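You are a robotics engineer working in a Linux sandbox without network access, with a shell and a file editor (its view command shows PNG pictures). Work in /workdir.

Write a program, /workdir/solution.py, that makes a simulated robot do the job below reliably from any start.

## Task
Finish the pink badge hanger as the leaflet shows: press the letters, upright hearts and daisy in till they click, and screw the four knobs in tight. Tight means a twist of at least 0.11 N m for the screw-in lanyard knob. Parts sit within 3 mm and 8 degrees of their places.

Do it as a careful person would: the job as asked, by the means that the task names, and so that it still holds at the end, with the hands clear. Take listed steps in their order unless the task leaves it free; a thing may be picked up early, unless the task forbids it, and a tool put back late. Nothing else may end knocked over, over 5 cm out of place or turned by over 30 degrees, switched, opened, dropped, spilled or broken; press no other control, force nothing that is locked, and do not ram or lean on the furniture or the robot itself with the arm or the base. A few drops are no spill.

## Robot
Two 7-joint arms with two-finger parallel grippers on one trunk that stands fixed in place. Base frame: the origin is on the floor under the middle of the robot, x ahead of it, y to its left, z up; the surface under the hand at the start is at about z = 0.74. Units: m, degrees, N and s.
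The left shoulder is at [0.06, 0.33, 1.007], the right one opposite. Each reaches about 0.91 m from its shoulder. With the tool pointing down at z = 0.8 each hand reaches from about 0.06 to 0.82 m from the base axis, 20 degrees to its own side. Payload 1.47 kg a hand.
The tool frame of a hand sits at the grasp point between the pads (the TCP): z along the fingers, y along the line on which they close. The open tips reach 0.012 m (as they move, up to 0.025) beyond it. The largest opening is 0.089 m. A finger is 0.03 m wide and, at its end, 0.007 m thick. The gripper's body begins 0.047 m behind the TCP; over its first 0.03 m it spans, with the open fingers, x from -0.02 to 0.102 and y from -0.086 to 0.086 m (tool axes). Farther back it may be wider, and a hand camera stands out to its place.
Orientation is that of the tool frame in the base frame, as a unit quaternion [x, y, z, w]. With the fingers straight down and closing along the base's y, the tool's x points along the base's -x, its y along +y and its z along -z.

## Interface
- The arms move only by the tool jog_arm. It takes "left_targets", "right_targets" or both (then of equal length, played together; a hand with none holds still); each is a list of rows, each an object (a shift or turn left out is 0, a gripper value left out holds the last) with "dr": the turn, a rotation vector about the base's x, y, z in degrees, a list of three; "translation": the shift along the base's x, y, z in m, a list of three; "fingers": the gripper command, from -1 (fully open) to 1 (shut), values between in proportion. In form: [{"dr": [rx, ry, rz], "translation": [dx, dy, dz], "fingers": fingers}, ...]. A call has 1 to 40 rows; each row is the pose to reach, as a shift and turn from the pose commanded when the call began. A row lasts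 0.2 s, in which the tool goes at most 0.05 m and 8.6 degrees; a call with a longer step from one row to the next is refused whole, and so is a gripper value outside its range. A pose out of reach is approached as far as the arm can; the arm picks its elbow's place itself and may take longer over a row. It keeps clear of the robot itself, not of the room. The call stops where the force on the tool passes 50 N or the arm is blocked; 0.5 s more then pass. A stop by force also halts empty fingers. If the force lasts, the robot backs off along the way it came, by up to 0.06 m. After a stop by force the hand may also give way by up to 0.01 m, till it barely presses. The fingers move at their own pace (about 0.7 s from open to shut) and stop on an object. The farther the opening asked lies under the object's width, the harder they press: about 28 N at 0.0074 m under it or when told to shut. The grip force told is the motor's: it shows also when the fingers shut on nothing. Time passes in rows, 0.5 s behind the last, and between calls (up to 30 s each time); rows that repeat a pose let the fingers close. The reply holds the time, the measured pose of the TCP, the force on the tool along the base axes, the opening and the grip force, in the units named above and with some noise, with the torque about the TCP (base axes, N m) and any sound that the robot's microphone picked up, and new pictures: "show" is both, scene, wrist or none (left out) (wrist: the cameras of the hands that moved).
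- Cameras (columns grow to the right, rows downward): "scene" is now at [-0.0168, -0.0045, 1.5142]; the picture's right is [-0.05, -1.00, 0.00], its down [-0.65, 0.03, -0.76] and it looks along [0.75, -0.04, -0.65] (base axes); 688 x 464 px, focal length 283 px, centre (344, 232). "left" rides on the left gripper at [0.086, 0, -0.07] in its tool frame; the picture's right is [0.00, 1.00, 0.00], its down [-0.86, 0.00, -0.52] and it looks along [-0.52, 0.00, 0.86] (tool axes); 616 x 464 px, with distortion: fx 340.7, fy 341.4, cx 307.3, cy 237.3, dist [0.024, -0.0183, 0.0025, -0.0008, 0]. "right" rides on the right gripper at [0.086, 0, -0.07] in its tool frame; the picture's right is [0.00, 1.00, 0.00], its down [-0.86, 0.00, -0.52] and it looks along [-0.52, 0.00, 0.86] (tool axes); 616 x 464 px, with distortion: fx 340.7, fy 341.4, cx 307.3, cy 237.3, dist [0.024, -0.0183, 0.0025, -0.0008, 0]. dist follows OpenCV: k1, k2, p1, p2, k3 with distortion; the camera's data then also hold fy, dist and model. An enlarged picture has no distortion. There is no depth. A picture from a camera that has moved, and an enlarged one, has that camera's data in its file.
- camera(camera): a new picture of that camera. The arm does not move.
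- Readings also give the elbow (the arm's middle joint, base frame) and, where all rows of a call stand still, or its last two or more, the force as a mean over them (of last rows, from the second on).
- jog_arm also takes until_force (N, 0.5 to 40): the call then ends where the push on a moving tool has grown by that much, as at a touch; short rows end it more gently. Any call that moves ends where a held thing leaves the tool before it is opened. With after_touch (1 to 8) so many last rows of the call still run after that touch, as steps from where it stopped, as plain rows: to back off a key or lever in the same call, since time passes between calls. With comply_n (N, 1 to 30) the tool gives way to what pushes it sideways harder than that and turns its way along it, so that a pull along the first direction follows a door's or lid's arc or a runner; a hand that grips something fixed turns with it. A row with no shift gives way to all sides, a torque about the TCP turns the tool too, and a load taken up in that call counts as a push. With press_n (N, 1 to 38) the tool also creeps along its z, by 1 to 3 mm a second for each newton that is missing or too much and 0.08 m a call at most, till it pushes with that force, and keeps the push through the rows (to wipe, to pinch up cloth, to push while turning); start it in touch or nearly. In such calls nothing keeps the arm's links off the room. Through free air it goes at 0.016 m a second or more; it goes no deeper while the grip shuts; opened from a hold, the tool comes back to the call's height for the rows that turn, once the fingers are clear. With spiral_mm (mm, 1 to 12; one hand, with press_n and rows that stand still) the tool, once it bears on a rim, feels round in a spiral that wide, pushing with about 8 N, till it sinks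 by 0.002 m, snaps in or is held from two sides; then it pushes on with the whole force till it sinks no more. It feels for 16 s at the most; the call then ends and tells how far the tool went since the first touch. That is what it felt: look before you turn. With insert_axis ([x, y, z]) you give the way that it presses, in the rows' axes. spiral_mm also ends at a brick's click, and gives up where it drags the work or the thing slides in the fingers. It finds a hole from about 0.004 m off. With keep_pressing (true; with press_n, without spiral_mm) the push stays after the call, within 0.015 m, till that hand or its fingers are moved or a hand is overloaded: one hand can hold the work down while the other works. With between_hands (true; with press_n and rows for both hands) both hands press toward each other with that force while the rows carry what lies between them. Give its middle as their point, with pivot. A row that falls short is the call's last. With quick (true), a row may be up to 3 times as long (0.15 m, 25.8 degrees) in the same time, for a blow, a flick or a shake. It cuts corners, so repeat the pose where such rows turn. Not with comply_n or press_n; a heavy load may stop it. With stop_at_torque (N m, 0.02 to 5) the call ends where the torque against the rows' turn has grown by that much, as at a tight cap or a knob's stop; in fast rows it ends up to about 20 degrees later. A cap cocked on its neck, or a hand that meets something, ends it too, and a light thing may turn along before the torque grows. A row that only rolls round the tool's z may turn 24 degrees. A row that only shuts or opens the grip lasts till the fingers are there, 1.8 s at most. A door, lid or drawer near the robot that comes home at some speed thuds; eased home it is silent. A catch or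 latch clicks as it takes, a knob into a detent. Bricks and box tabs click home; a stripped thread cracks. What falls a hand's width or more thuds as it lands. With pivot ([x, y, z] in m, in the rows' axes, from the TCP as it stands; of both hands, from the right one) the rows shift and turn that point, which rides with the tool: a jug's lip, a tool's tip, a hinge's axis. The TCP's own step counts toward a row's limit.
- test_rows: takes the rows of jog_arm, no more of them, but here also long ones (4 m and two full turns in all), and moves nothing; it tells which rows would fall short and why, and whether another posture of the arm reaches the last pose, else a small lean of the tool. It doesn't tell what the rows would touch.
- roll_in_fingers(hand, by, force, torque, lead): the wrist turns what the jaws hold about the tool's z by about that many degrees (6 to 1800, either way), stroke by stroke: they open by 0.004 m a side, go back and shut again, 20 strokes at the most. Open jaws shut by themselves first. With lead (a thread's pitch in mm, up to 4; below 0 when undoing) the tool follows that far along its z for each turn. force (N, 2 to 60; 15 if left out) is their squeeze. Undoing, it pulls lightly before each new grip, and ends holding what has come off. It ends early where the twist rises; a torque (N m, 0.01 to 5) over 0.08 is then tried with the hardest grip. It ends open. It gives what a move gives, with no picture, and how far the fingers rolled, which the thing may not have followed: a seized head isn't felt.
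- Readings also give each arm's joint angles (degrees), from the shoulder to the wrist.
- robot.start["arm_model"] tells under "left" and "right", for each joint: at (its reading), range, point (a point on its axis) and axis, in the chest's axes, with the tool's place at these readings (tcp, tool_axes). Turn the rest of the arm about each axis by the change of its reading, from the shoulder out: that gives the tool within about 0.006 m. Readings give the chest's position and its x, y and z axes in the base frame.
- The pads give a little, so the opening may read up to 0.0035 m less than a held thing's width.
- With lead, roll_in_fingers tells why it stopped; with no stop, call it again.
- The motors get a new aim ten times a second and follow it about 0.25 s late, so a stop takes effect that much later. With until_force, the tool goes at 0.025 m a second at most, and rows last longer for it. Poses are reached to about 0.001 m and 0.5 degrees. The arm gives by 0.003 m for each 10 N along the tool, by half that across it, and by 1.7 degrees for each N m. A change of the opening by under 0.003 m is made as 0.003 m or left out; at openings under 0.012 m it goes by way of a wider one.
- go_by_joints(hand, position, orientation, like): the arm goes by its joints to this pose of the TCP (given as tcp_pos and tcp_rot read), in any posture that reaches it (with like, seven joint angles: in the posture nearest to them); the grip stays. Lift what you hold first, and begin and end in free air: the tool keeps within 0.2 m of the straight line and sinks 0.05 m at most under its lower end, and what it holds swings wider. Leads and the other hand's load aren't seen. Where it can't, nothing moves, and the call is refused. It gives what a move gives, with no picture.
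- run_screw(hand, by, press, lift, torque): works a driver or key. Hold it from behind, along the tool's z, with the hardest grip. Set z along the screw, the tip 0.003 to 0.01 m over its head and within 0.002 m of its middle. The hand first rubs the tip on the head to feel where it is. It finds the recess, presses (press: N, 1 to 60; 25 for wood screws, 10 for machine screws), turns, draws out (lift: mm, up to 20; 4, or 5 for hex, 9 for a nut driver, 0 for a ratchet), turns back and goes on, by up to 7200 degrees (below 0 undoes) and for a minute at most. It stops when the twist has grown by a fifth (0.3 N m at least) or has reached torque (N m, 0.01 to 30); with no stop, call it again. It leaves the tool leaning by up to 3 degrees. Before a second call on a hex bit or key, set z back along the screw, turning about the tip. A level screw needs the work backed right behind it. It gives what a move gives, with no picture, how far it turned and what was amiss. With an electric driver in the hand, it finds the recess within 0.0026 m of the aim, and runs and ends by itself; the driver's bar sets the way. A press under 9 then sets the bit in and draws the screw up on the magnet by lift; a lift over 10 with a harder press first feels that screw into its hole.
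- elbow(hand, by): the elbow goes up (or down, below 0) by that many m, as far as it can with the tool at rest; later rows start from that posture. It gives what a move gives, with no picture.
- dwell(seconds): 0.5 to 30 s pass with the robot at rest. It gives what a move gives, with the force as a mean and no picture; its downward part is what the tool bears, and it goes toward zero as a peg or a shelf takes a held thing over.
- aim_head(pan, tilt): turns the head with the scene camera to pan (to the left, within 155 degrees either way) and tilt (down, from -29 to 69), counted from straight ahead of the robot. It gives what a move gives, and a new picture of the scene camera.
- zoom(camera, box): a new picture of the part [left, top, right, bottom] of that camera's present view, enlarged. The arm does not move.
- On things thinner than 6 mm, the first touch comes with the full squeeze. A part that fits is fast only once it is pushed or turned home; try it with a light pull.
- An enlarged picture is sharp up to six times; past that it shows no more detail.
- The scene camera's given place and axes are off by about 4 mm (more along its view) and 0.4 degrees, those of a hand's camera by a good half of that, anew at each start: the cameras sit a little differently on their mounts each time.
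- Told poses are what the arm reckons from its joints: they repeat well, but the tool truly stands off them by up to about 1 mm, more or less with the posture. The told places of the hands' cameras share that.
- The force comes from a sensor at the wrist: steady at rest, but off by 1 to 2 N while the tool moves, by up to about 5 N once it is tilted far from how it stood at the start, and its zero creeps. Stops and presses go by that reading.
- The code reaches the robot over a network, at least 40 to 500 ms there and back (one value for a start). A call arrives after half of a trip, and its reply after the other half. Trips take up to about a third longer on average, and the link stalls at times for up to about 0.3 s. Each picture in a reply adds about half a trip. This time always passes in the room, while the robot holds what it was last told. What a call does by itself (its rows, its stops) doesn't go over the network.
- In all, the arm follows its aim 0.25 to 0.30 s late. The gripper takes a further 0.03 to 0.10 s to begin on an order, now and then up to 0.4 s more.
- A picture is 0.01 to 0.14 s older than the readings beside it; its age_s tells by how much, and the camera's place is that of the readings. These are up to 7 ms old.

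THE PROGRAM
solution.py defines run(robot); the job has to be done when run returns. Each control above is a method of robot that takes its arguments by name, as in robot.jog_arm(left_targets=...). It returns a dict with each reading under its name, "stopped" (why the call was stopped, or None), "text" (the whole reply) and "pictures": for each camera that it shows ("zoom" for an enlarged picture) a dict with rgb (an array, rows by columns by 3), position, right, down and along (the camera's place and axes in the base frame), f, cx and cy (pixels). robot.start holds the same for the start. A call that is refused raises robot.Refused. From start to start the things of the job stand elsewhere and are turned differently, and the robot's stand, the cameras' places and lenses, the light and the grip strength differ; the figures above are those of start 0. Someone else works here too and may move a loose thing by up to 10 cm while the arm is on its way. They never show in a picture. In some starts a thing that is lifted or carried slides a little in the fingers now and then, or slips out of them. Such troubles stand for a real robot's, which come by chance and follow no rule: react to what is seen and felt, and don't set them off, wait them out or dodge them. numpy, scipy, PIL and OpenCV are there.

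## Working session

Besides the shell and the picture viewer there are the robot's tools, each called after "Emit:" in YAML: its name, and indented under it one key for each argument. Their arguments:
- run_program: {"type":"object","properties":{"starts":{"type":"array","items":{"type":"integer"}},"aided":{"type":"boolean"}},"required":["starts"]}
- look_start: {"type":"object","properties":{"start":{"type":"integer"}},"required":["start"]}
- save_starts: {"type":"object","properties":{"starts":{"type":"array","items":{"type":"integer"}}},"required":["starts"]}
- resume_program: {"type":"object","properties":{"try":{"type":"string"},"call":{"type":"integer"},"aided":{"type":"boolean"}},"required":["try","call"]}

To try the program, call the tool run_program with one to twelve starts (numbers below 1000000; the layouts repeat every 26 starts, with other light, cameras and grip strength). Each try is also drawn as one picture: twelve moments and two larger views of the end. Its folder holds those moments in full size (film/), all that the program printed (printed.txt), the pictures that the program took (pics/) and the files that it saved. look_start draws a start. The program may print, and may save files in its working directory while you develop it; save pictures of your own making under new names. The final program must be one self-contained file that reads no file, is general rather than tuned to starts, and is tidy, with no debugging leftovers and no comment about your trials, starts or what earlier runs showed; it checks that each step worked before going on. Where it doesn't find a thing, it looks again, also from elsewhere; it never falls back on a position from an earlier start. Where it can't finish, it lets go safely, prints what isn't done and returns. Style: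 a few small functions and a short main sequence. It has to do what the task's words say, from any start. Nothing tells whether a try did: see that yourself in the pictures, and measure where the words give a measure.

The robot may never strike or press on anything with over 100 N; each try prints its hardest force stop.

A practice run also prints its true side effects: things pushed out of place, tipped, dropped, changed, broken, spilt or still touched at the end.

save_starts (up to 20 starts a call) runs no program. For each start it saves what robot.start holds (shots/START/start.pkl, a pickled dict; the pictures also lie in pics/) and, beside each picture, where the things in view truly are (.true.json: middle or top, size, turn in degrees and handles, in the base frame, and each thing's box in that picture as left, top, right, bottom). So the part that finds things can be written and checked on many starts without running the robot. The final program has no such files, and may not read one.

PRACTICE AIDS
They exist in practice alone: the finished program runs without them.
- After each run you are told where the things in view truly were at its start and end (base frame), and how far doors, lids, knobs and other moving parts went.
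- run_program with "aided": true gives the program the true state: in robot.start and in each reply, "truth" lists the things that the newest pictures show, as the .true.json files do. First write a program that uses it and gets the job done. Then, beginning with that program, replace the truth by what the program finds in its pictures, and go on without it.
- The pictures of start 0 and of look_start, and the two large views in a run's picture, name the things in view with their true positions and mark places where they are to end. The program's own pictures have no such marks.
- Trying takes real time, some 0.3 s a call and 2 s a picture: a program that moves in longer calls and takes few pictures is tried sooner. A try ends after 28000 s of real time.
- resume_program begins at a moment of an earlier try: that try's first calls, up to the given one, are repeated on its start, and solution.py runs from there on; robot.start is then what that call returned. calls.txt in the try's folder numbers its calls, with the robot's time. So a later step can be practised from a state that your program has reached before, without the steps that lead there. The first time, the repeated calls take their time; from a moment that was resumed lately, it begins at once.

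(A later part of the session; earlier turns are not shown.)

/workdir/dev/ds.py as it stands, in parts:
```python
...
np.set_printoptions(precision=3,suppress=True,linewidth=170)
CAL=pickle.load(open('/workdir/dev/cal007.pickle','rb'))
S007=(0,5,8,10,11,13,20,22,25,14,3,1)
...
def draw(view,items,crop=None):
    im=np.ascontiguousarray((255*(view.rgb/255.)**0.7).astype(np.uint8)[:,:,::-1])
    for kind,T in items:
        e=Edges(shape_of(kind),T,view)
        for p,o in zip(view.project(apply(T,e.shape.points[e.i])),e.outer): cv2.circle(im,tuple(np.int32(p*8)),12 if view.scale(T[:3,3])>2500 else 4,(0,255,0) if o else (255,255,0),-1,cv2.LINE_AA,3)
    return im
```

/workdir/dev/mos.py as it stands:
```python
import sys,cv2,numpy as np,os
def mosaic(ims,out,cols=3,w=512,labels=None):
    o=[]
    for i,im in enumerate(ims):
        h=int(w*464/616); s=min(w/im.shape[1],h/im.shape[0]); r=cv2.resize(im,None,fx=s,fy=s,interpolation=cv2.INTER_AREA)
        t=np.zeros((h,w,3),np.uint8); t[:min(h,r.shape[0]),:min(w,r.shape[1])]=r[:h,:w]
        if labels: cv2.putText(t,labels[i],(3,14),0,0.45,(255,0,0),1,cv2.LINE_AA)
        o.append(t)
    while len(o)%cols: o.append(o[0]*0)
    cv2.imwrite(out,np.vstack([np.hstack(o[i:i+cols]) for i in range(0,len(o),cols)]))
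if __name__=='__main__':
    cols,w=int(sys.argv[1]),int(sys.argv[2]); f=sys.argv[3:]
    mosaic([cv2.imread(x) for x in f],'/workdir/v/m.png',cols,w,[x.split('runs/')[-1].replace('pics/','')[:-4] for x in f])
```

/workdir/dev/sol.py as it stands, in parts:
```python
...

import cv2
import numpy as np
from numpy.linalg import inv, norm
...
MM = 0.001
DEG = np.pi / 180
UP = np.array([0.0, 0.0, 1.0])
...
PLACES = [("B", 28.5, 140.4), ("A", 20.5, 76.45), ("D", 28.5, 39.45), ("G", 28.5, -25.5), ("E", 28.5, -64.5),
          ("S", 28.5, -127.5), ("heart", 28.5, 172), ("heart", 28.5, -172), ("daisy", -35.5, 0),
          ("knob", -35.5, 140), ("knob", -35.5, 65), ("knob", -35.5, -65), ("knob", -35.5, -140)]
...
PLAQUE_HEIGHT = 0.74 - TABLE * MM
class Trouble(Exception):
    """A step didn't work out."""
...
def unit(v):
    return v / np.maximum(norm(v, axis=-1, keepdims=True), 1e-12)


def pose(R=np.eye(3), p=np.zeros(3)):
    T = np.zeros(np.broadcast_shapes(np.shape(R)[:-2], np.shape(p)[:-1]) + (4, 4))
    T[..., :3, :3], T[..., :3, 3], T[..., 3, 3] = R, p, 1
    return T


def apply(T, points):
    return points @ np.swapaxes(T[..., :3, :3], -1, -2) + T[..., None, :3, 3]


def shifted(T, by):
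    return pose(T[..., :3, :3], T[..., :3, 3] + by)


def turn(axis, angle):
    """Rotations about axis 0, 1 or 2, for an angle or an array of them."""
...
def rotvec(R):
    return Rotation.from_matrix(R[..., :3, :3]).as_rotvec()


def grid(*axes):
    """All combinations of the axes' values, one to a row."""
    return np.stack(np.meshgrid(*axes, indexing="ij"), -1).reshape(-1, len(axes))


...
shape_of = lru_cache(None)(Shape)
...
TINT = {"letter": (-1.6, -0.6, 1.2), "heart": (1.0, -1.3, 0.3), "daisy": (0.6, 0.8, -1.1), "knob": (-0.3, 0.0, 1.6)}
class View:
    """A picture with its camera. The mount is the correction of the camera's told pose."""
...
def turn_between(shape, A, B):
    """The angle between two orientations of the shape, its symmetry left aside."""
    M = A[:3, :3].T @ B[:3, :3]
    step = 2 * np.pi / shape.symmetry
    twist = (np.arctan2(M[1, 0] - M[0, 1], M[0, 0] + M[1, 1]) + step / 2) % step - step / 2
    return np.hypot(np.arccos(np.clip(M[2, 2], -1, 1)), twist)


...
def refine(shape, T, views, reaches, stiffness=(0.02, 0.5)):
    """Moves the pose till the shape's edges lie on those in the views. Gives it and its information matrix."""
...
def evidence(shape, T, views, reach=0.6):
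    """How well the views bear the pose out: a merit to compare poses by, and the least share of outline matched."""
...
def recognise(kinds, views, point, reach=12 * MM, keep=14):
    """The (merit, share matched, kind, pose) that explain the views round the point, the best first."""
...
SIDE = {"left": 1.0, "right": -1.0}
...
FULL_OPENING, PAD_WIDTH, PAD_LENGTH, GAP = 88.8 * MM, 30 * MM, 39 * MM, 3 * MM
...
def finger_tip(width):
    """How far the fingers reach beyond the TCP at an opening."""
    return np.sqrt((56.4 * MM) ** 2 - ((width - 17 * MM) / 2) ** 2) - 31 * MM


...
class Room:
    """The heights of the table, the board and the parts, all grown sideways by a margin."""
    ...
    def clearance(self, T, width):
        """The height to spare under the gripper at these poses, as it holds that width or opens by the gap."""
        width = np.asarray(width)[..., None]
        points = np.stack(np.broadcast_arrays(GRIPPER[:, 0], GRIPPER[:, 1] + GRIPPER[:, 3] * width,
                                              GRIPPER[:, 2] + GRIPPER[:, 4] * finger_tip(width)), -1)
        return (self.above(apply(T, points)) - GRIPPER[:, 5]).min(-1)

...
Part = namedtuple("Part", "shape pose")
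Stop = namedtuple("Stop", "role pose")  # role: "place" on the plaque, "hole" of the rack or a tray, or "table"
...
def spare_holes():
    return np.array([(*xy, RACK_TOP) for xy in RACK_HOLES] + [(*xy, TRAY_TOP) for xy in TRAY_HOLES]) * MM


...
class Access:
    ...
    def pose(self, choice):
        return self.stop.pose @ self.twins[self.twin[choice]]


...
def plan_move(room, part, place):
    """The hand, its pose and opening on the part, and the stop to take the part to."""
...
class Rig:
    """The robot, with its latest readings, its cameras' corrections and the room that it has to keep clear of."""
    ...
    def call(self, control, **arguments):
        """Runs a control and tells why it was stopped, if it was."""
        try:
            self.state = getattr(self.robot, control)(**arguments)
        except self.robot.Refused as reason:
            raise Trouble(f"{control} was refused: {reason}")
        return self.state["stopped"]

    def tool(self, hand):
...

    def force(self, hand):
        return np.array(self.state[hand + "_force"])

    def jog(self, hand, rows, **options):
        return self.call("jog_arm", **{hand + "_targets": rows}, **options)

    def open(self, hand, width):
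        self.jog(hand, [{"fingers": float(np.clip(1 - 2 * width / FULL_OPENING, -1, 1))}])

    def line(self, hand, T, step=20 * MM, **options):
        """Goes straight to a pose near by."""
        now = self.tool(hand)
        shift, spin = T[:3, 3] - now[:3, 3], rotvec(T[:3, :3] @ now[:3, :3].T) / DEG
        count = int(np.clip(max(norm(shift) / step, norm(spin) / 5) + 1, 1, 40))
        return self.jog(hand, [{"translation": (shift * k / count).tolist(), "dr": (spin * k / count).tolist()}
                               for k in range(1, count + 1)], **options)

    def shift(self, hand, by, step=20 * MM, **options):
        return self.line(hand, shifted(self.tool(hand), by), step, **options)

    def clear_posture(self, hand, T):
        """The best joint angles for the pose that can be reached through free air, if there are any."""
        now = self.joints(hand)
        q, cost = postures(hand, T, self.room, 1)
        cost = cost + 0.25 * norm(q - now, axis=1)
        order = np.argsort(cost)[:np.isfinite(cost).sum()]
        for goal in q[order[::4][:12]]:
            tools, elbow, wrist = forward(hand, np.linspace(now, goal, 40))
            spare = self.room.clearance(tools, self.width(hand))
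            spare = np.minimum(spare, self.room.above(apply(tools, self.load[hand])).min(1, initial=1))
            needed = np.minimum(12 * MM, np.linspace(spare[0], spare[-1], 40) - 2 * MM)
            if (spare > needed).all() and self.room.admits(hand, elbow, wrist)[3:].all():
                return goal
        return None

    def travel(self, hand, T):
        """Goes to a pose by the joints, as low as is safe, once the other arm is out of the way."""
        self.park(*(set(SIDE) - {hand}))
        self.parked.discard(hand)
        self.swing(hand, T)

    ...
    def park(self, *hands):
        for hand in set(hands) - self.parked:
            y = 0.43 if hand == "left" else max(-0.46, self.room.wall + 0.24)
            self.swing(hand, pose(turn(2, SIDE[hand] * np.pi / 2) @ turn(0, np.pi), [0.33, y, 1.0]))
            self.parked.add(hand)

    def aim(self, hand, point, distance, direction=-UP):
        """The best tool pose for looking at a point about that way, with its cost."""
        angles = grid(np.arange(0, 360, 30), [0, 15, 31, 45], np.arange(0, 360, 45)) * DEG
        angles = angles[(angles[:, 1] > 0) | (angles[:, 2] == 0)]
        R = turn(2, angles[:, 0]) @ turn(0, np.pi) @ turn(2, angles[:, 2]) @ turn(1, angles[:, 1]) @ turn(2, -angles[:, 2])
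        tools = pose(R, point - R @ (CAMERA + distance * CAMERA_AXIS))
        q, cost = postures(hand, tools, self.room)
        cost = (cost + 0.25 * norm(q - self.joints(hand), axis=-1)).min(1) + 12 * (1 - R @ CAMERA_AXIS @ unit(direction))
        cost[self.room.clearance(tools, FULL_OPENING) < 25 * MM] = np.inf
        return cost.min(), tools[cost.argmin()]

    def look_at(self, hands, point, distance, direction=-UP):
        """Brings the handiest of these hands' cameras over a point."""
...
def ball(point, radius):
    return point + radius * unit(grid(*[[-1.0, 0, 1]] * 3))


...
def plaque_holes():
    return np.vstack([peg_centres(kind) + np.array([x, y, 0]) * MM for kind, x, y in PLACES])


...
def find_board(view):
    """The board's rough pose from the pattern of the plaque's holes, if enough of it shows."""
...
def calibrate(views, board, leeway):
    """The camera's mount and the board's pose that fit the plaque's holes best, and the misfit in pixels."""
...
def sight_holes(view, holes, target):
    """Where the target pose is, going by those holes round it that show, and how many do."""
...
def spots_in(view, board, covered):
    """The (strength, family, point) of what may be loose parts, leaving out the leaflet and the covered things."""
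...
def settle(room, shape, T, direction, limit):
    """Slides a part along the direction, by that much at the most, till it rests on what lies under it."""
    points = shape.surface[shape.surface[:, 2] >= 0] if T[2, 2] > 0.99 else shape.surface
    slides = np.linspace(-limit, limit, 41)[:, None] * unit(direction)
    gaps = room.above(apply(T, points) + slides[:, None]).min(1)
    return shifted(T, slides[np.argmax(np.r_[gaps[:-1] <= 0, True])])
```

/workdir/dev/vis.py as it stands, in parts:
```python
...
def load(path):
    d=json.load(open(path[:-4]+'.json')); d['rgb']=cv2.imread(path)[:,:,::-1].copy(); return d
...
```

View /workdir/v/m.png

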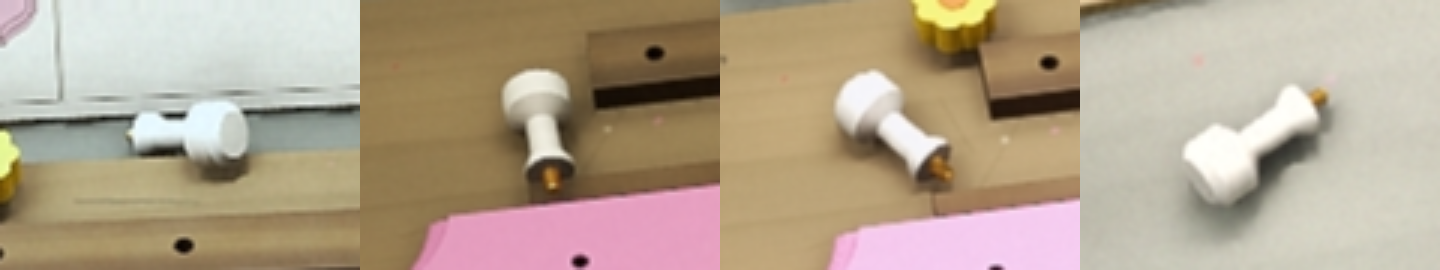

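```bash
cd /workdir
cat > build.sh <<'E'
#!/bin/bash
# no flag: dev/sol.py ; -s: dev build as solution.py ; -f: final build (dev lines stripped)
cd /workdir; export LC_ALL=C
cat src/[0-9]*.py > dev/sol.py
[ "$1" = "-s" ] && cp dev/sol.py solution.py
[ "$1" = "-f" ] && grep -v '# dev$' dev/sol.py > solution.py
exit 0
E
python - <<'E'
p='src/7_rig.py'; s=open(p).read()
s=s.replace("needed = np.minimum(12 * MM, np.linspace(spare[0], spare[-1], 40) - 2 * MM)","needed = np.clip(0.7 * np.linspace(spare[0], spare[-1], 40), 0, 40 * MM)")
s=s.replace('y = 0.43 if hand == "left" else max(-0.46, self.room.wall + 0.24)','y = 0.43 if hand == "left" else self.room.wall + 0.25')
s=s.replace("FULL_OPENING) < 25 * MM]","FULL_OPENING) < 35 * MM]")
s=s.replace('''        return self.state["stopped"]
''','''        trace(self, control, arguments)  # dev
        return self.state["stopped"]
''')
s=s.replace('''    def force(self, hand):''','''    def fingers(self, hand):
        """Points round each of the two fingers."""
        half, tip = self.width(hand) / 2, finger_tip(self.width(hand))
        return [apply(self.tool(hand), grid([-0.016, 0.016], [s * half, s * (half + 0.018)], [tip, -0.035])) for s in (1, -1)]

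    def force(self, hand):''')
open(p,'w').write(s)
p='src/1_head.py'; s=open(p).read()
s=s.replace("import cv2\n","import sys; sys.path.insert(0, '/workdir/dev')  # dev\nfrom devlog import trace, note, keep  # dev\nimport cv2\n")
open(p,'w').write(s)
E
cat > dev/devlog.py <<'E'
import time,pickle,numpy as np
np.set_printoptions(precision=2,suppress=True,linewidth=200)
S={'n':0,'clock':0,'k':0}
def note(*a):
    with open('log.txt','a') as f: print('[%d %.0fs]'%(S['n'],S['clock']),*[('%.2f'%x if isinstance(x,(float,np.floating)) else x) for x in a],file=f)
def trace(rig,control,args):
    S['n']+=1; st=rig.state; S['clock']=st['clock']; h=args.get('hand') or ('left' if 'left_targets' in args else 'right')
    with open('trace.txt','a') as f:
        print('#%d'%S['n'],control,h,{k:v for k,v in args.items() if 'targets' not in k and k not in('like','orientation','position','hand')},'t=%.1f'%st['clock'],'p',np.array(st[h+'_tcp_pos'])*1000,'F',st[h+'_force'],'M',st[h+'_ft_torque'],'w',st[h+'_gripper_width'],'stop',st['stopped'],file=f)
        for l in st['text'].split('\n'):
            if not l.startswith(('left_','right_','chest','head pan','clock')) and l.strip(): print('     ',l[:400],file=f)
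def keep(name,view,**extra):
    import cv2
    S['k']+=1; d={k:v for k,v in vars(view).items() if k not in('cache','rgb')}; d['jpg']=cv2.imencode('.jpg',view.rgb[:,:,::-1],[1,97])[1]
    for k,v in extra.items():
        if k=='parts': v=[(p[0].kind,p[1]) for p in v]
        d[k]=v
    pickle.dump(d,open('k%03d_%s.pkl'%(S['k'],name),'wb'))
    return 'k%03d'%S['k']
E
cat > src/9a_job.py <<'E'


# ---------------------------------------------------------------- the workplace

def middle(part):
    return apply(part.pose, part.shape.centre[None])[0]


def outline(part):
    return apply(part.pose, part.shape.surface)


class Bench:
    """What is known of the board and of the parts, loose or fixed."""

    def __init__(self, rig):
        self.rig, self.loose, self.fixed = rig, [], []
        self.board = self.locate_board()
        self.furnish()
        self.calibrate_cameras()
        self.bare = Room(self.board, margin=-1.0)

    def furnish(self, without=None):
        self.rig.room = Room(self.board, [part for part in self.loose + self.fixed if part is not without])
        return self.rig.room

    def board_views(self):
        rig = self.rig
        yield from (rig.lens[hand] for hand in ("right", "left"))
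        for y in (0, -0.25, 0.25):
            yield rig.view("scene", grid([0.35, 0.8], [y - 0.3, y + 0.3], [PLAQUE_HEIGHT]))
        for hand, by in (("right", -0.1), ("left", -0.2), ("right", 0.1)):
            rig.shift(hand, np.array([0, by, 0]))
            yield rig.view(hand)

    def locate_board(self):
        for view in self.board_views():
            board = find_board(view)
            if board is not None:
                return board
        raise Trouble("the plaque isn't to be seen")

    def calibrate_cameras(self):
        """Looks at the plaque from three sides with each hand, then with the head."""
        rig, boards = self.rig, []
        for hand in ("right", "left"):
            point, views = apply(self.board, np.array([[0.01, 0.1 * (hand == "left"), 0]]))[0], []
            for direction in ([0.5, 0, -1], [0, -0.6 * SIDE[hand], -1], [-0.3, 0, -1]):
                views.append(rig.view(rig.look_at([hand], point, 0.28, np.array(direction))))
            rig.mount[hand], board, misfit = calibrate(views, self.board, 0.02)
            note("calibrated", hand, rig.mount[hand][:3, 3] / MM, board[:3, 3] / MM, misfit)  # dev
            boards.append(board)
        self.board = pose(Rotation.from_matrix(np.array(boards)[:, :3, :3]).mean().as_matrix(), np.mean(boards, 0)[:3, 3])
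        self.furnish()
        rig.park(*SIDE)
        rig.mount["scene"] = calibrate([rig.view("scene", apply(self.board, 1.2 * plaque_holes()))], self.board, 1e-4)[0]

    def places(self):
        return [(kind, Stop("place", self.board @ pose(p=np.array([x, y, 0]) * MM))) for kind, x, y in PLACES]

    def missing(self, family):
        """The kinds of that family that are neither fixed nor known to lie anywhere."""
        kinds = [kind for kind, _, _ in PLACES if shape_of(kind).family == family]
        for part in self.loose + self.fixed:
            if part.shape.kind in kinds:
                kinds.remove(part.shape.kind)
        return kinds

    def forget(self, part):
        self.loose = [other for other in self.loose if other is not part]

    def inspect(self, kinds, point):
        """Looks closely for a part of one of these kinds at or near the point, and notes it."""
        rig, family = self.rig, shape_of(kinds[0]).family
        hand = rig.look_at(SIDE, point, 0.21)
        view = rig.view(hand)
        spots = spots_in(view, self.board, rig.fingers(hand) + [outline(part) for part in self.loose + self.fixed])
        spots = sorted((norm(spot - point) / 0.1 - strength, tuple(spot)) for strength, sort, spot in spots if sort == family)
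        note("inspect", kinds, point, keep("wide", view), [(round(s, 2), np.round(p, 3)) for s, p in spots[:3]])  # dev
        for spot in np.reshape([spot for rank, spot in spots[:2] if rank < 0.9], (-1, 3)):
            view = rig.view(hand, ball(spot, 0.048))
            merit, share, kind, T = recognise(sorted(set(kinds)), [view], spot, 18 * MM)[0]
            part = Part(shape_of(kind), settle(self.bare, shape_of(kind), T, spot - view.eye, 4 * MM))
            note("  found", kind, merit, share, middle(part) / MM, "tilt", np.arccos(T[2, 2]) / DEG, (part.pose - T)[2, 3] / MM, keep("close", view, parts=[part]))  # dev
            if share > 0.62 and all(norm(middle(part) - middle(other)) > 12 * MM for other in self.loose + self.fixed):
                self.loose.append(part)
                self.furnish()
                return part
        return None

    def survey(self):
        """Finds the loose parts with the head's camera, and takes a close look at those that are new."""
        rig, spots = self.rig, []
        rig.park(*SIDE)
        covered = rig.fingers("left") + rig.fingers("right") + [outline(part) for part in self.fixed]
        for side in (-1, 1):
            view = rig.view("scene", apply(self.board, grid([-0.3, 0.3], [-0.03 * side, 0.54 * side], [-0.02])))
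            spots += [spot for spot in spots_in(view, self.board, covered) if (spot[2][1] - self.board[1, 3]) * side > -0.01]
            keep("head", view)  # dev
        self.loose = [part for part in self.loose if any(family == part.shape.family and norm(point - middle(part)) < 0.04
                                                         for _, family, point in spots)]
        self.furnish()
        self.follow_up(spots)

    def follow_up(self, spots):
        """Inspects the strongest spots, from left to right, till nothing is missing or little hope is left."""
        spots = sorted(spots, key=lambda spot: -spot[0])
        for _ in range(4):
            spots = [spot for spot in spots if all(norm(spot[2] - middle(part)) > 0.036 for part in self.loose)]
            batch = [spot for family in TINT for spot in [s for s in spots if s[1] == family][:len(self.missing(family))]]
            spots = [spot for spot in spots if not any(spot is other for other in batch)]
            for _, family, point in sorted(batch, key=lambda spot: -spot[2][1]):
                if self.missing(family) and all(norm(point - middle(part)) > 0.03 for part in self.loose):
                    self.inspect(self.missing(family), point)


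# ---------------------------------------------------------------- handling a part

def look_again(view, part, stiffness):
    """The part as fitted to a new view, and the share of its outline that is borne out."""
    T = refine(part.shape, part.pose, [view], (3, 2, 1.3, 0.8, 0.6, 0.6), stiffness)[0]
    return Part(part.shape, T), evidence(part.shape, T, [view])[1]


def way_in(tool):
    """The most upward direction in which the pads slide clear of what is between them."""
    return unit(UP - tool[2, 1] * tool[:3, 1])


def over(tool, part, width):
    """The tool's pose drawn back till its fingertips are well clear of the part."""
    up = way_in(tool)
    tips = apply(tool, grid([-PAD_WIDTH / 2, PAD_WIDTH / 2], [0], [finger_tip(width)]))
    return shifted(tool, up * (np.max(outline(part) @ up) - np.min(tips @ up) + 22 * MM))


def pick(bench, part, hand, grip, width):
    """Takes the part up. Gives the part in the tool's frame."""
    rig = bench.rig
    bench.furnish()
    rig.travel(hand, over(part.pose @ grip, part, width))
    rig.open(hand, width + 2 * GAP)
    view = rig.view(hand, ball(middle(part), 0.04))
    seen, share = look_again(view, part, (1.5 * MM, 3 * DEG))
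    note("pick", part.shape.kind, hand, "share", share, "moved", (middle(seen) - middle(part)) / MM, turn_between(part.shape, seen.pose, part.pose) / DEG, keep("pre", view, parts=[seen]))  # dev
    if share < 0.5:
        raise Trouble(f"the {part.shape.kind} isn't where it was")
    tool = seen.pose @ grip
    up = way_in(tool)
    tool = shifted(tool, up * np.clip(-bench.furnish(without=part).clearance(tool, width), 0, 2 * MM))
    rig.line(hand, over(tool, seen, width))
    if rig.line(hand, tool, 3 * MM, until_force=5):
        short = norm(rig.tool(hand)[:3, 3] - tool[:3, 3])
        note("  touched", short / MM)  # dev
        rig.shift(hand, up * (1.5 * MM if short < 2.5 * MM else 0.04))
        if short >= 2.5 * MM:
            raise Trouble(f"the fingers met something at the {part.shape.kind}")
    rig.open(hand, 0)
    held = Part(part.shape, inv(rig.tool(hand)) @ seen.pose)
    note("  shut", (rig.width(hand) - width) / MM, rig.force(hand), "off", held.pose[:3, 3] / MM - inv(grip)[:3, 3] / MM)  # dev
    bench.forget(part)
    rig.load[hand] = outline(held)
    if rig.shift(hand, 0.035 * UP, 4 * MM) or abs(rig.width(hand) - width + MM) > 5 * MM:
        raise Trouble(f"the {part.shape.kind} didn't come up")
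    return held


def see_held(rig, hand, held):
    """Measures how the part sits in the fingers."""
    tool = rig.tool(hand)
    part = Part(held.shape, tool @ held.pose)
    view = rig.view(hand, ball(middle(part), 0.04))
    seen, share = look_again(view, part, (1.5 * MM, 4 * DEG))
    if share < 0.55:
        _, found, _, T = recognise([part.shape.kind], [view], middle(part))[0]
        seen, share = (Part(part.shape, T), found) if found > share + 0.1 else (seen, share)
    twin = min(part.shape.twins, key=lambda twin: norm(rotvec(inv(part.pose) @ seen.pose @ twin)))
    held = Part(held.shape, inv(tool) @ seen.pose @ twin)
    note("  held", share, "shift", (middle(seen) - middle(part)) @ tool[:3, :3] / MM, "turn", rotvec(seen.pose @ twin @ inv(part.pose)) @ tool[:3, :3] / DEG, keep("held", view, parts=[seen]))  # dev
    rig.load[hand] = outline(held)
    return held


def aligned(shape, target, part_pose):
    """The target pose, for a knob turned about its axis so as to ask the least turn of it."""
    if shape.kind != "knob":
        return target
    M = target[:3, :3].T @ part_pose[:3, :3]
    return target @ pose(turn(2, np.arctan2(M[1, 0] - M[0, 1], M[0, 0] + M[1, 1])))


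def line_up(bench, hand, held, stop):
    """Brings the held part's pegs just over their holes. Gives the tool's pose with the part home, and the part."""
    rig = bench.rig
    holes = apply(bench.board, plaque_holes() if stop.role == "place" else spare_holes())
    rig.travel(hand, shifted(stop.pose @ inv(held.pose), 22 * MM * UP))
    held = see_held(rig, hand, held)
    view = rig.view(hand)
    target, count = sight_holes(view, holes, stop.pose)
    note("  holes", count, (target - stop.pose)[:3, 3] / MM, rotvec(target @ inv(stop.pose)) / DEG, keep("holes", view))  # dev
    home = aligned(held.shape, target, rig.tool(hand) @ held.pose) @ inv(held.pose)
    rig.line(hand, shifted(home, 11 * MM * UP), 5 * MM)
    return home, held


def set_down(bench, hand, held, stop):
    """Lays the part on the table, or lets it go just over it where the fingers can't get lower."""
    rig = bench.rig
    tool = stop.pose @ inv(held.pose)
    tool = shifted(tool, UP * max(-rig.room.clearance(tool, rig.width(hand)), 0.5 * MM))
    rig.travel(hand, shifted(tool, 0.025 * UP))
    rig.line(hand, tool, 2 * MM, until_force=3)
    let_go(bench, hand, Part(held.shape, rig.tool(hand) @ held.pose))


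def let_go(bench, hand, part):
    rig = bench.rig
    width = rig.width(hand) + 2 * GAP + MM
    rig.open(hand, width)
    rig.load[hand] = np.zeros((0, 3))
    rig.line(hand, over(rig.tool(hand), part, width), 8 * MM)
E
./build.sh; cat > solution.py <<'E'
import sys; sys.path.insert(0,'/workdir/dev')
from sol import *
def truth(rig,tag):
    r=rig.robot.camera(camera='scene')
    note('TRUTH',tag,[(t['name'].split()[-1],t['centre'],t.get('yaw'),t.get('tilt')) for t in r['truth'] if tag in t['name'].split()[-1].upper()])
def run(robot):
    rig=Rig(robot); bench=Bench(rig); bench.survey()
    note('survey',[p.shape.kind for p in bench.loose])
    for kind,place in [bench.places()[i] for i in (0,1,6,9)]:
      try:
        for attempt in range(3):
            part=min([p for p in bench.loose if p.shape.kind==kind],key=lambda p:norm(middle(p)-place.pose[:3,3]))
            hand,grip,width,stop,cost=plan_move(bench.furnish(part),part,place)
            note('plan',kind,hand,stop.role,cost,'pick z',(part.pose@grip)[:3,2],'put z',(stop.pose@grip)[:3,2],'w',width/MM)
            held=pick(bench,part,hand,grip,width); held=see_held(rig,hand,held)
            if stop.role=='table':
                set_down(bench,hand,held,stop); bench.inspect([kind],stop.pose[:3,3]); continue
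            home,held=line_up(bench,hand,held,stop)
            def rep(tag): note('   ',tag,'left',(rig.tool(hand)-home)[:3,3]/MM,'F',rig.force(hand),rig.state['stopped'],'w',rig.width(hand)/MM)
            rep('start')
            rig.line(hand,shifted(home,-1*MM*UP),0.8*MM,until_force=3); rep('touch')
            if stop.role=='hole':
                let_go(bench,hand,Part(held.shape,stop.pose)); bench.inspect([kind],stop.pose[:3,3]+0.02*UP); continue
            if kind!='knob':
                for i in range(14):
                    rig.jog(hand,[{'translation':[0,0,-.001]}]*3); rep('push')
                    if rig.force(hand)[2]>34: break
                see_held(rig,hand,held)
                rig.shift(hand,6*MM*UP); rep('back')
            else:
                rig.jog(hand,[{}]*6,press_n=5); rep('press')
                for i in range(3):
                    rig.call('roll_in_fingers',hand=hand,by=360,lead=1.25,torque=0.13); rep('roll')
                    view=rig.view(hand,ball(stop.pose[:3,3]+.02*UP,.04)); seen,sh=look_again(view,Part(held.shape,shifted(stop.pose,5*MM*UP)),(.005,.1)); note('knob at',(seen.pose-stop.pose)[:3,3]/MM,sh,keep('roll',view,parts=[seen]))
            done=Part(held.shape,stop.pose); let_go(bench,hand,done); bench.fixed.append(done); bench.furnish()
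            truth(rig,kind.upper()); break
      except Trouble as e:
        note('TROUBLE',e); break
    print('cpu',__import__('time').process_time())
E
```

```text
(no output)
```

Emit:
run_program:
  starts: [0,5]
  aided: true

```text
start 0: the program ran to its end; ended at 101 s after 83 calls; force stops 0; side effects: none; picture: runs/008_start0/film.png
truly, at the start (base frame, m): pegged letter b middle [0.74, 0.178, 0.757], turned -4.0 degrees; pegged letter a middle [0.527, -0.312, 0.763], turned 180.0 degrees; pegged letter d middle [0.61, -0.312, 0.763], turned 0.0 degrees; pegged letter g middle [0.448, 0.243, 0.76], turned -16.0 degrees; pegged letter e middle [0.758, 0.271, 0.757], turned 55.0 degrees; pegged letter s middle [0.435, -0.203, 0.751], turned 177.0 degrees; wooden heart middle [0.472, 0.347, 0.759], turned 176.0 degrees; wooden heart middle [0.72, -0.182, 0.759], turned -57.0 degrees; wooden daisy middle [0.744, 0.087, 0.76], turned -134.0 degrees; screw-in lanyard knob middle [0.681, 0.163, 0.76], turned -34.0 degrees; screw-in lanyard knob middle [0.72, -0.264, 0.76], turned 84.0 degrees; screw-in lanyard knob middle [0.766, 0.01, 0.755], turned -9.0 degrees; screw-in lanyard knob middle [0.466, -0.354, 0.76], turned -114.0 degrees; drilled pink plaque middle [0.557, -0.025, 0.759], turned -90.0 degrees; badge hanger work board middle [0.602, -0.025, 0.75], turned -90.0 degrees
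truly, at the end (base frame, m): pegged letter b middle [0.74, 0.178, 0.757], turned -4.0 degrees; pegged letter a middle [0.527, -0.312, 0.763], turned 180.0 degrees; pegged letter d middle [0.61, -0.312, 0.763], turned 0.0 degrees; pegged letter g middle [0.448, 0.243, 0.76], turned -16.0 degrees; pegged letter e middle [0.758, 0.271, 0.757], turned 55.0 degrees; pegged letter s middle [0.435, -0.203, 0.751], turned 177.0 degrees; wooden heart middle [0.472, 0.347, 0.759], turned 176.0 degrees; wooden heart middle [0.72, -0.182, 0.759], turned -57.0 degrees; wooden daisy middle [0.744, 0.087, 0.76], turned -134.0 degrees; screw-in lanyard knob middle [0.681, 0.163, 0.76], turned -34.0 degrees; screw-in lanyard knob middle [0.72, -0.264, 0.76], turned 84.0 degrees; screw-in lanyard knob middle [0.766, 0.01, 0.755], turned -9.0 degrees; screw-in lanyard knob middle [0.466, -0.354, 0.76], turned -114.0 degrees; fabric paint middle [0.474, 0.74, 0.831], turned -90.0 degrees; folded painted t-shirt middle [0.502, 0.745, 0.771], turned -89.0 degrees; folded painted t-shirt middle [0.494, 0.737, 0.75], turned -91.0 degrees
cpu 16.967342746

start 5: the program crashed; ended at 56 s after 34 calls; force stops 0; side effects: none; picture: runs/008_start5/film.png
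truly, at the start (base frame, m): pegged letter b middle [0.729, 0.235, 0.762], turned -174.0 degrees; pegged letter a middle [0.427, -0.311, 0.754], turned 79.0 degrees; pegged letter d middle [0.709, -0.174, 0.757], turned -95.0 degrees; pegged letter g middle [0.452, 0.256, 0.756], turned -125.0 degrees; pegged letter e middle [0.567, 0.339, 0.763], turned -90.0 degrees; pegged letter s middle [0.55, -0.463, 0.751], turned -38.0 degrees; wooden heart middle [0.68, 0.137, 0.759], turned 16.0 degrees; wooden heart middle [0.618, -0.439, 0.749], turned -8.0 degrees; wooden daisy middle [0.744, 0.32, 0.76], turned 112.0 degrees; screw-in lanyard knob middle [0.744, 0.144, 0.76], turned 62.0 degrees; screw-in lanyard knob middle [0.442, 0.058, 0.756], turned 140.0 degrees; screw-in lanyard knob middle [0.743, -0.003, 0.76], turned 151.0 degrees; screw-in lanyard knob middle [0.681, -0.261, 0.76], turned 68.0 degrees; drilled pink plaque middle [0.557, -0.025, 0.759], turned -90.0 degrees; badge hanger work board middle [0.602, -0.025, 0.75], turned -90.0 degrees
truly, at the end (base frame, m): pegged letter b middle [0.729, 0.235, 0.762], turned -174.0 degrees; pegged letter a middle [0.427, -0.311, 0.754], turned 79.0 degrees; pegged letter d middle [0.709, -0.174, 0.757], turned -95.0 degrees; pegged letter g middle [0.452, 0.256, 0.756], turned -125.0 degrees; pegged letter s middle [0.55, -0.463, 0.751], turned -38.0 degrees; wooden heart middle [0.618, -0.439, 0.749], turned -8.0 degrees; wooden daisy middle [0.744, 0.32, 0.76], turned 112.0 degrees; screw-in lanyard knob middle [0.442, 0.058, 0.756], turned 140.0 degrees; screw-in lanyard knob middle [0.743, -0.003, 0.76], turned 151.0 degrees; screw-in lanyard knob middle [0.681, -0.261, 0.76], turned 68.0 degrees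; drilled pink plaque middle [0.557, -0.025, 0.759], turned -90.0 degrees; badge hanger work board middle [0.602, -0.025, 0.75], turned -90.0 degrees
n"](Robot())
  File "solution.py", line 7, in run
    rig=Rig(robot); bench=Bench(rig); bench.survey()
                                      ~~~~~~~~~~~~^^
  File "/workdir/dev/sol.py", line 1121, in survey
    self.follow_up(spots)
    ~~~~~~~~~~~~~~^^^^^^^
  File "/workdir/dev/sol.py", line 1132, in follow_up
    self.inspect(self.missing(family), point)
    ~~~~~~~~~~~~^^^^^^^^^^^^^^^^^^^^^^^^^^^^^
  File "/workdir/dev/sol.py", line 1095, in inspect
    spots = spots_in(view, self.board, rig.fingers(hand) + [outline(part) for part in self.loose + self.fixed])
  File "/workdir/dev/sol.py", line 1006, in spots_in
    for family, score in standing_out(view.sample(view.project(plane), MM * view.scale(board[:3, 3])), free).items():
                         ~~~~~~~~~~~~^^^^^^^^^^^^^^^^^^^^^^^^^^^^^^^^^^^^^^^^^^^^^^^^^^^^^^^^^^^^^^^^^^^^^^^
  File "/workdir/dev/sol.py", line 975, in standing_out
    drab = free & (green - red >= np.percentile((green - red)[free], 60))
                                  ~~~~~~~~~~~~~^^^^^^^^^^^^^^^^^^^^^^^^^
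    return _quantile_unchecked(
        a, q, axis, out, overwrite_input, method, keepdims, weights)
    return _ureduce(a,
                    func=_quantile_ureduce_func,
    ...<5 lines>...
                    overwrite_input=overwrite_input,
                    method=method)
    r = func(a, **kwargs)
    result = _quantile(arr,
                       quantiles=q,
    ...<2 lines>...
                       out=out,
                       weights=wgt)
    slices_having_nans = np.isnan(arr[-1, ...])
                                  ~~~^^^^^^^^^
IndexError: index -1 is out of bounds for axis 0 with size 0
```

```bash
cd /workdir; cut -c1-200 runs/008_start0/log.txt | head -24; tail -5 runs/008_start0/log.txt | cut -c1-200; tail -5 runs/008_start0/trace.txt | cut -c1-300
cat > dev/kv.py <<'E'
"""kv.py rundir cols w k001 k002 ... -> v/m.png with fitted parts drawn"""
import sys,glob,pickle
from ds import *
from mos import mosaic
def kload(f):
    d=pickle.load(open(f,'rb')); v=View.__new__(View); v.__dict__.update(d); v.cache={}; v.rgb=cv2.imdecode(d['jpg'],1)[:,:,::-1].copy(); return v
if __name__=='__main__':
    cols,w=int(sys.argv[1]),int(sys.argv[2]); ims=[];lab=[]
    for a in sys.argv[3:]:
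        if '_start' in a: run=a; continue
        for f in sorted(glob.glob(f'/workdir/runs/{run}/k{a}*.pkl')):
            v=kload(f); ims.append(draw(v,getattr(v,'parts',[]))); lab.append(run[9:]+' '+f.split('/')[-1][1:-4])
    mosaic(ims[:30],'/workdir/v/m.png',cols,w,lab)
E
```

```text
[4 12s] calibrated right [-1.52 -2.96  3.18] [557.2  -25.41 767.88] 0.05
[8 22s] calibrated left [-2.58 -1.04  0.68] [556.62 -24.5  768.66] 0.05
[10 27s] inspect ['heart', 'heart'] [0.47 0.35 0.76] k003 [(np.float64(-1.0), array([0.47, 0.34, 0.76]))]
[10 27s]   found heart 59.57 0.94 [471.56 344.42 762.73] tilt 39.02 1.60 k004
[11 30s] inspect ['B', 'A', 'D', 'G', 'E', 'S'] [0.76 0.27 0.76] k005 [(np.float64(-0.83), array([0.76, 0.27, 0.76])), (np.float64(0.13), array([0.74, 0.19, 0.76])), (np.float64(0.7), array([0.84, 0.2
[11 30s]   found E 166.56 0.81 [760.47 272.95 761.39] tilt 33.06 0.40 k006
[12 35s] inspect ['B', 'A', 'D', 'G', 'S'] [0.44 0.24 0.76] k007 [(np.float64(-0.57), array([0.44, 0.24, 0.76]))]
[12 35s]   found G 118.47 0.90 [447.34 243.5  761.24] tilt 0.34 -4.00 k008
[13 40s] inspect ['B', 'A', 'D', 'S'] [0.74 0.18 0.76] k009 [(np.float64(0.89), array([0.85, 0.15, 0.76])), (np.float64(1.02), array([0.86, 0.22, 0.76]))]
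[13 40s]   found S 16.49 0.70 [843.16 136.54 773.55] tilt 59.74 3.52 k010
[14 42s] inspect ['knob', 'knob', 'knob', 'knob'] [0.68 0.17 0.76] k011 [(np.float64(0.56), array([0.66, 0.25, 0.76])), (np.float64(0.62), array([0.71, 0.25, 0.76])), (np.float64(1.14), array([0.71, 0
[14 42s]   found knob -45.83 0.15 [661.42 242.57 761.19] tilt 19.15 3.76 k012
[14 42s]   found knob -33.60 0.17 [709.79 243.22 759.49] tilt 16.36 3.71 k013
[15 45s] inspect ['daisy'] [0.74 0.09 0.76] k014 []
[16 47s] inspect ['heart'] [ 0.72 -0.18  0.76] k015 [(np.float64(-0.83), array([ 0.72, -0.18,  0.76])), (np.float64(0.92), array([ 0.76, -0.28,  0.76])), (np.float64(1.24), array([ 0.65, -0.07,  0.76]
[16 47s]   found heart 76.82 0.94 [ 722.46 -179.71  762.56] tilt 38.73 1.00 k016
[17 50s] inspect ['B', 'A', 'D'] [ 0.42 -0.21  0.76] k017 [(np.float64(-0.67), array([ 0.43, -0.21,  0.76])), (np.float64(0.76), array([ 0.53, -0.31,  0.76])), (np.float64(1.64), array([ 0.6 , -0.32, 
[17 50s]   found B -35.58 0.28 [ 434.87 -202.8   758.42] tilt 56.38 4.00 k018
[17 50s]   found A 147.91 0.85 [ 526.86 -311.81  767.69] tilt 0.67 0.16 k019
[19 58s] inspect ['knob', 'knob', 'knob', 'knob'] [ 0.74 -0.28  0.76] k020 [(np.float64(-0.7), array([ 0.73, -0.27,  0.76])), (np.float64(0.47), array([ 0.77, -0.2 ,  0.76])), (np.float64(1.23), array
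[19 58s]   found knob 110.04 0.87 [ 724.33 -267.52  760.76] tilt 83.08 2.39 k021
[20 60s] inspect ['B', 'D'] [ 0.62 -0.32  0.76] k022 [(np.float64(-0.44), array([ 0.6 , -0.33,  0.76])), (np.float64(-0.41), array([ 0.61, -0.3 ,  0.76])), (np.float64(1.93), array([ 0.54, -0.52,  0.7
[20 60s]   found D 108.56 0.89 [ 610.92 -312.76  767.43] tilt 0.32 -0.40 k023
[21 63s] inspect ['knob', 'knob', 'knob'] [ 0.48 -0.34  0.76] k024 [(np.float64(-0.72), array([ 0.47, -0.34,  0.76])), (np.float64(-0.35), array([ 0.46, -0.36,  0.76])), (np.float64(0.38), array([ 0.4
[34 94s] inspect ['knob', 'knob'] [0.58 0.24 0.76] k036 []
[35 95s] inspect ['knob', 'knob'] [0.62 0.24 0.76] k037 []
[38 101s] inspect ['knob', 'knob'] [ 0.54 -0.59  0.76] k038 [(np.float64(1.01), array([ 0.59, -0.49,  0.76])), (np.float64(1.05), array([ 0.49, -0.49,  0.76]))]
[38 101s] survey ['heart', 'E', 'G', 'S', 'heart', 'A', 'knob', 'D', 'knob', 'daisy', 'B']
[38 101s] TROUBLE no grip will do for the B
#36 jog_arm right {} t=96.3 p [606.6 208.4 893.7] F [0.8, 1.2, -0.1] M [-0.15, 0.13, -0.05] w 0.0888 stop None
      right joints allow a turn about the tool's z of: [220.0, -180.0]
#37 go_by_joints right {} t=99.7 p [ 542.8 -531.5  881.8] F [0.6, -1.3, -0.4] M [0.13, 0.03, -0.03] w 0.0888 stop None
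#38 jog_arm right {} t=100.8 p [ 542.7 -531.7  851.4] F [0.4, -1.6, -0.4] M [0.14, 0.01, 0.0] w 0.0888 stop None
      right joints allow a turn about the tool's z of: [130.0, -300.0]
```

```bash
cd /workdir/dev && python kv.py 4 380 008_start0 003 009 010 011 014 017 024 036
```

```text
(no output)
```

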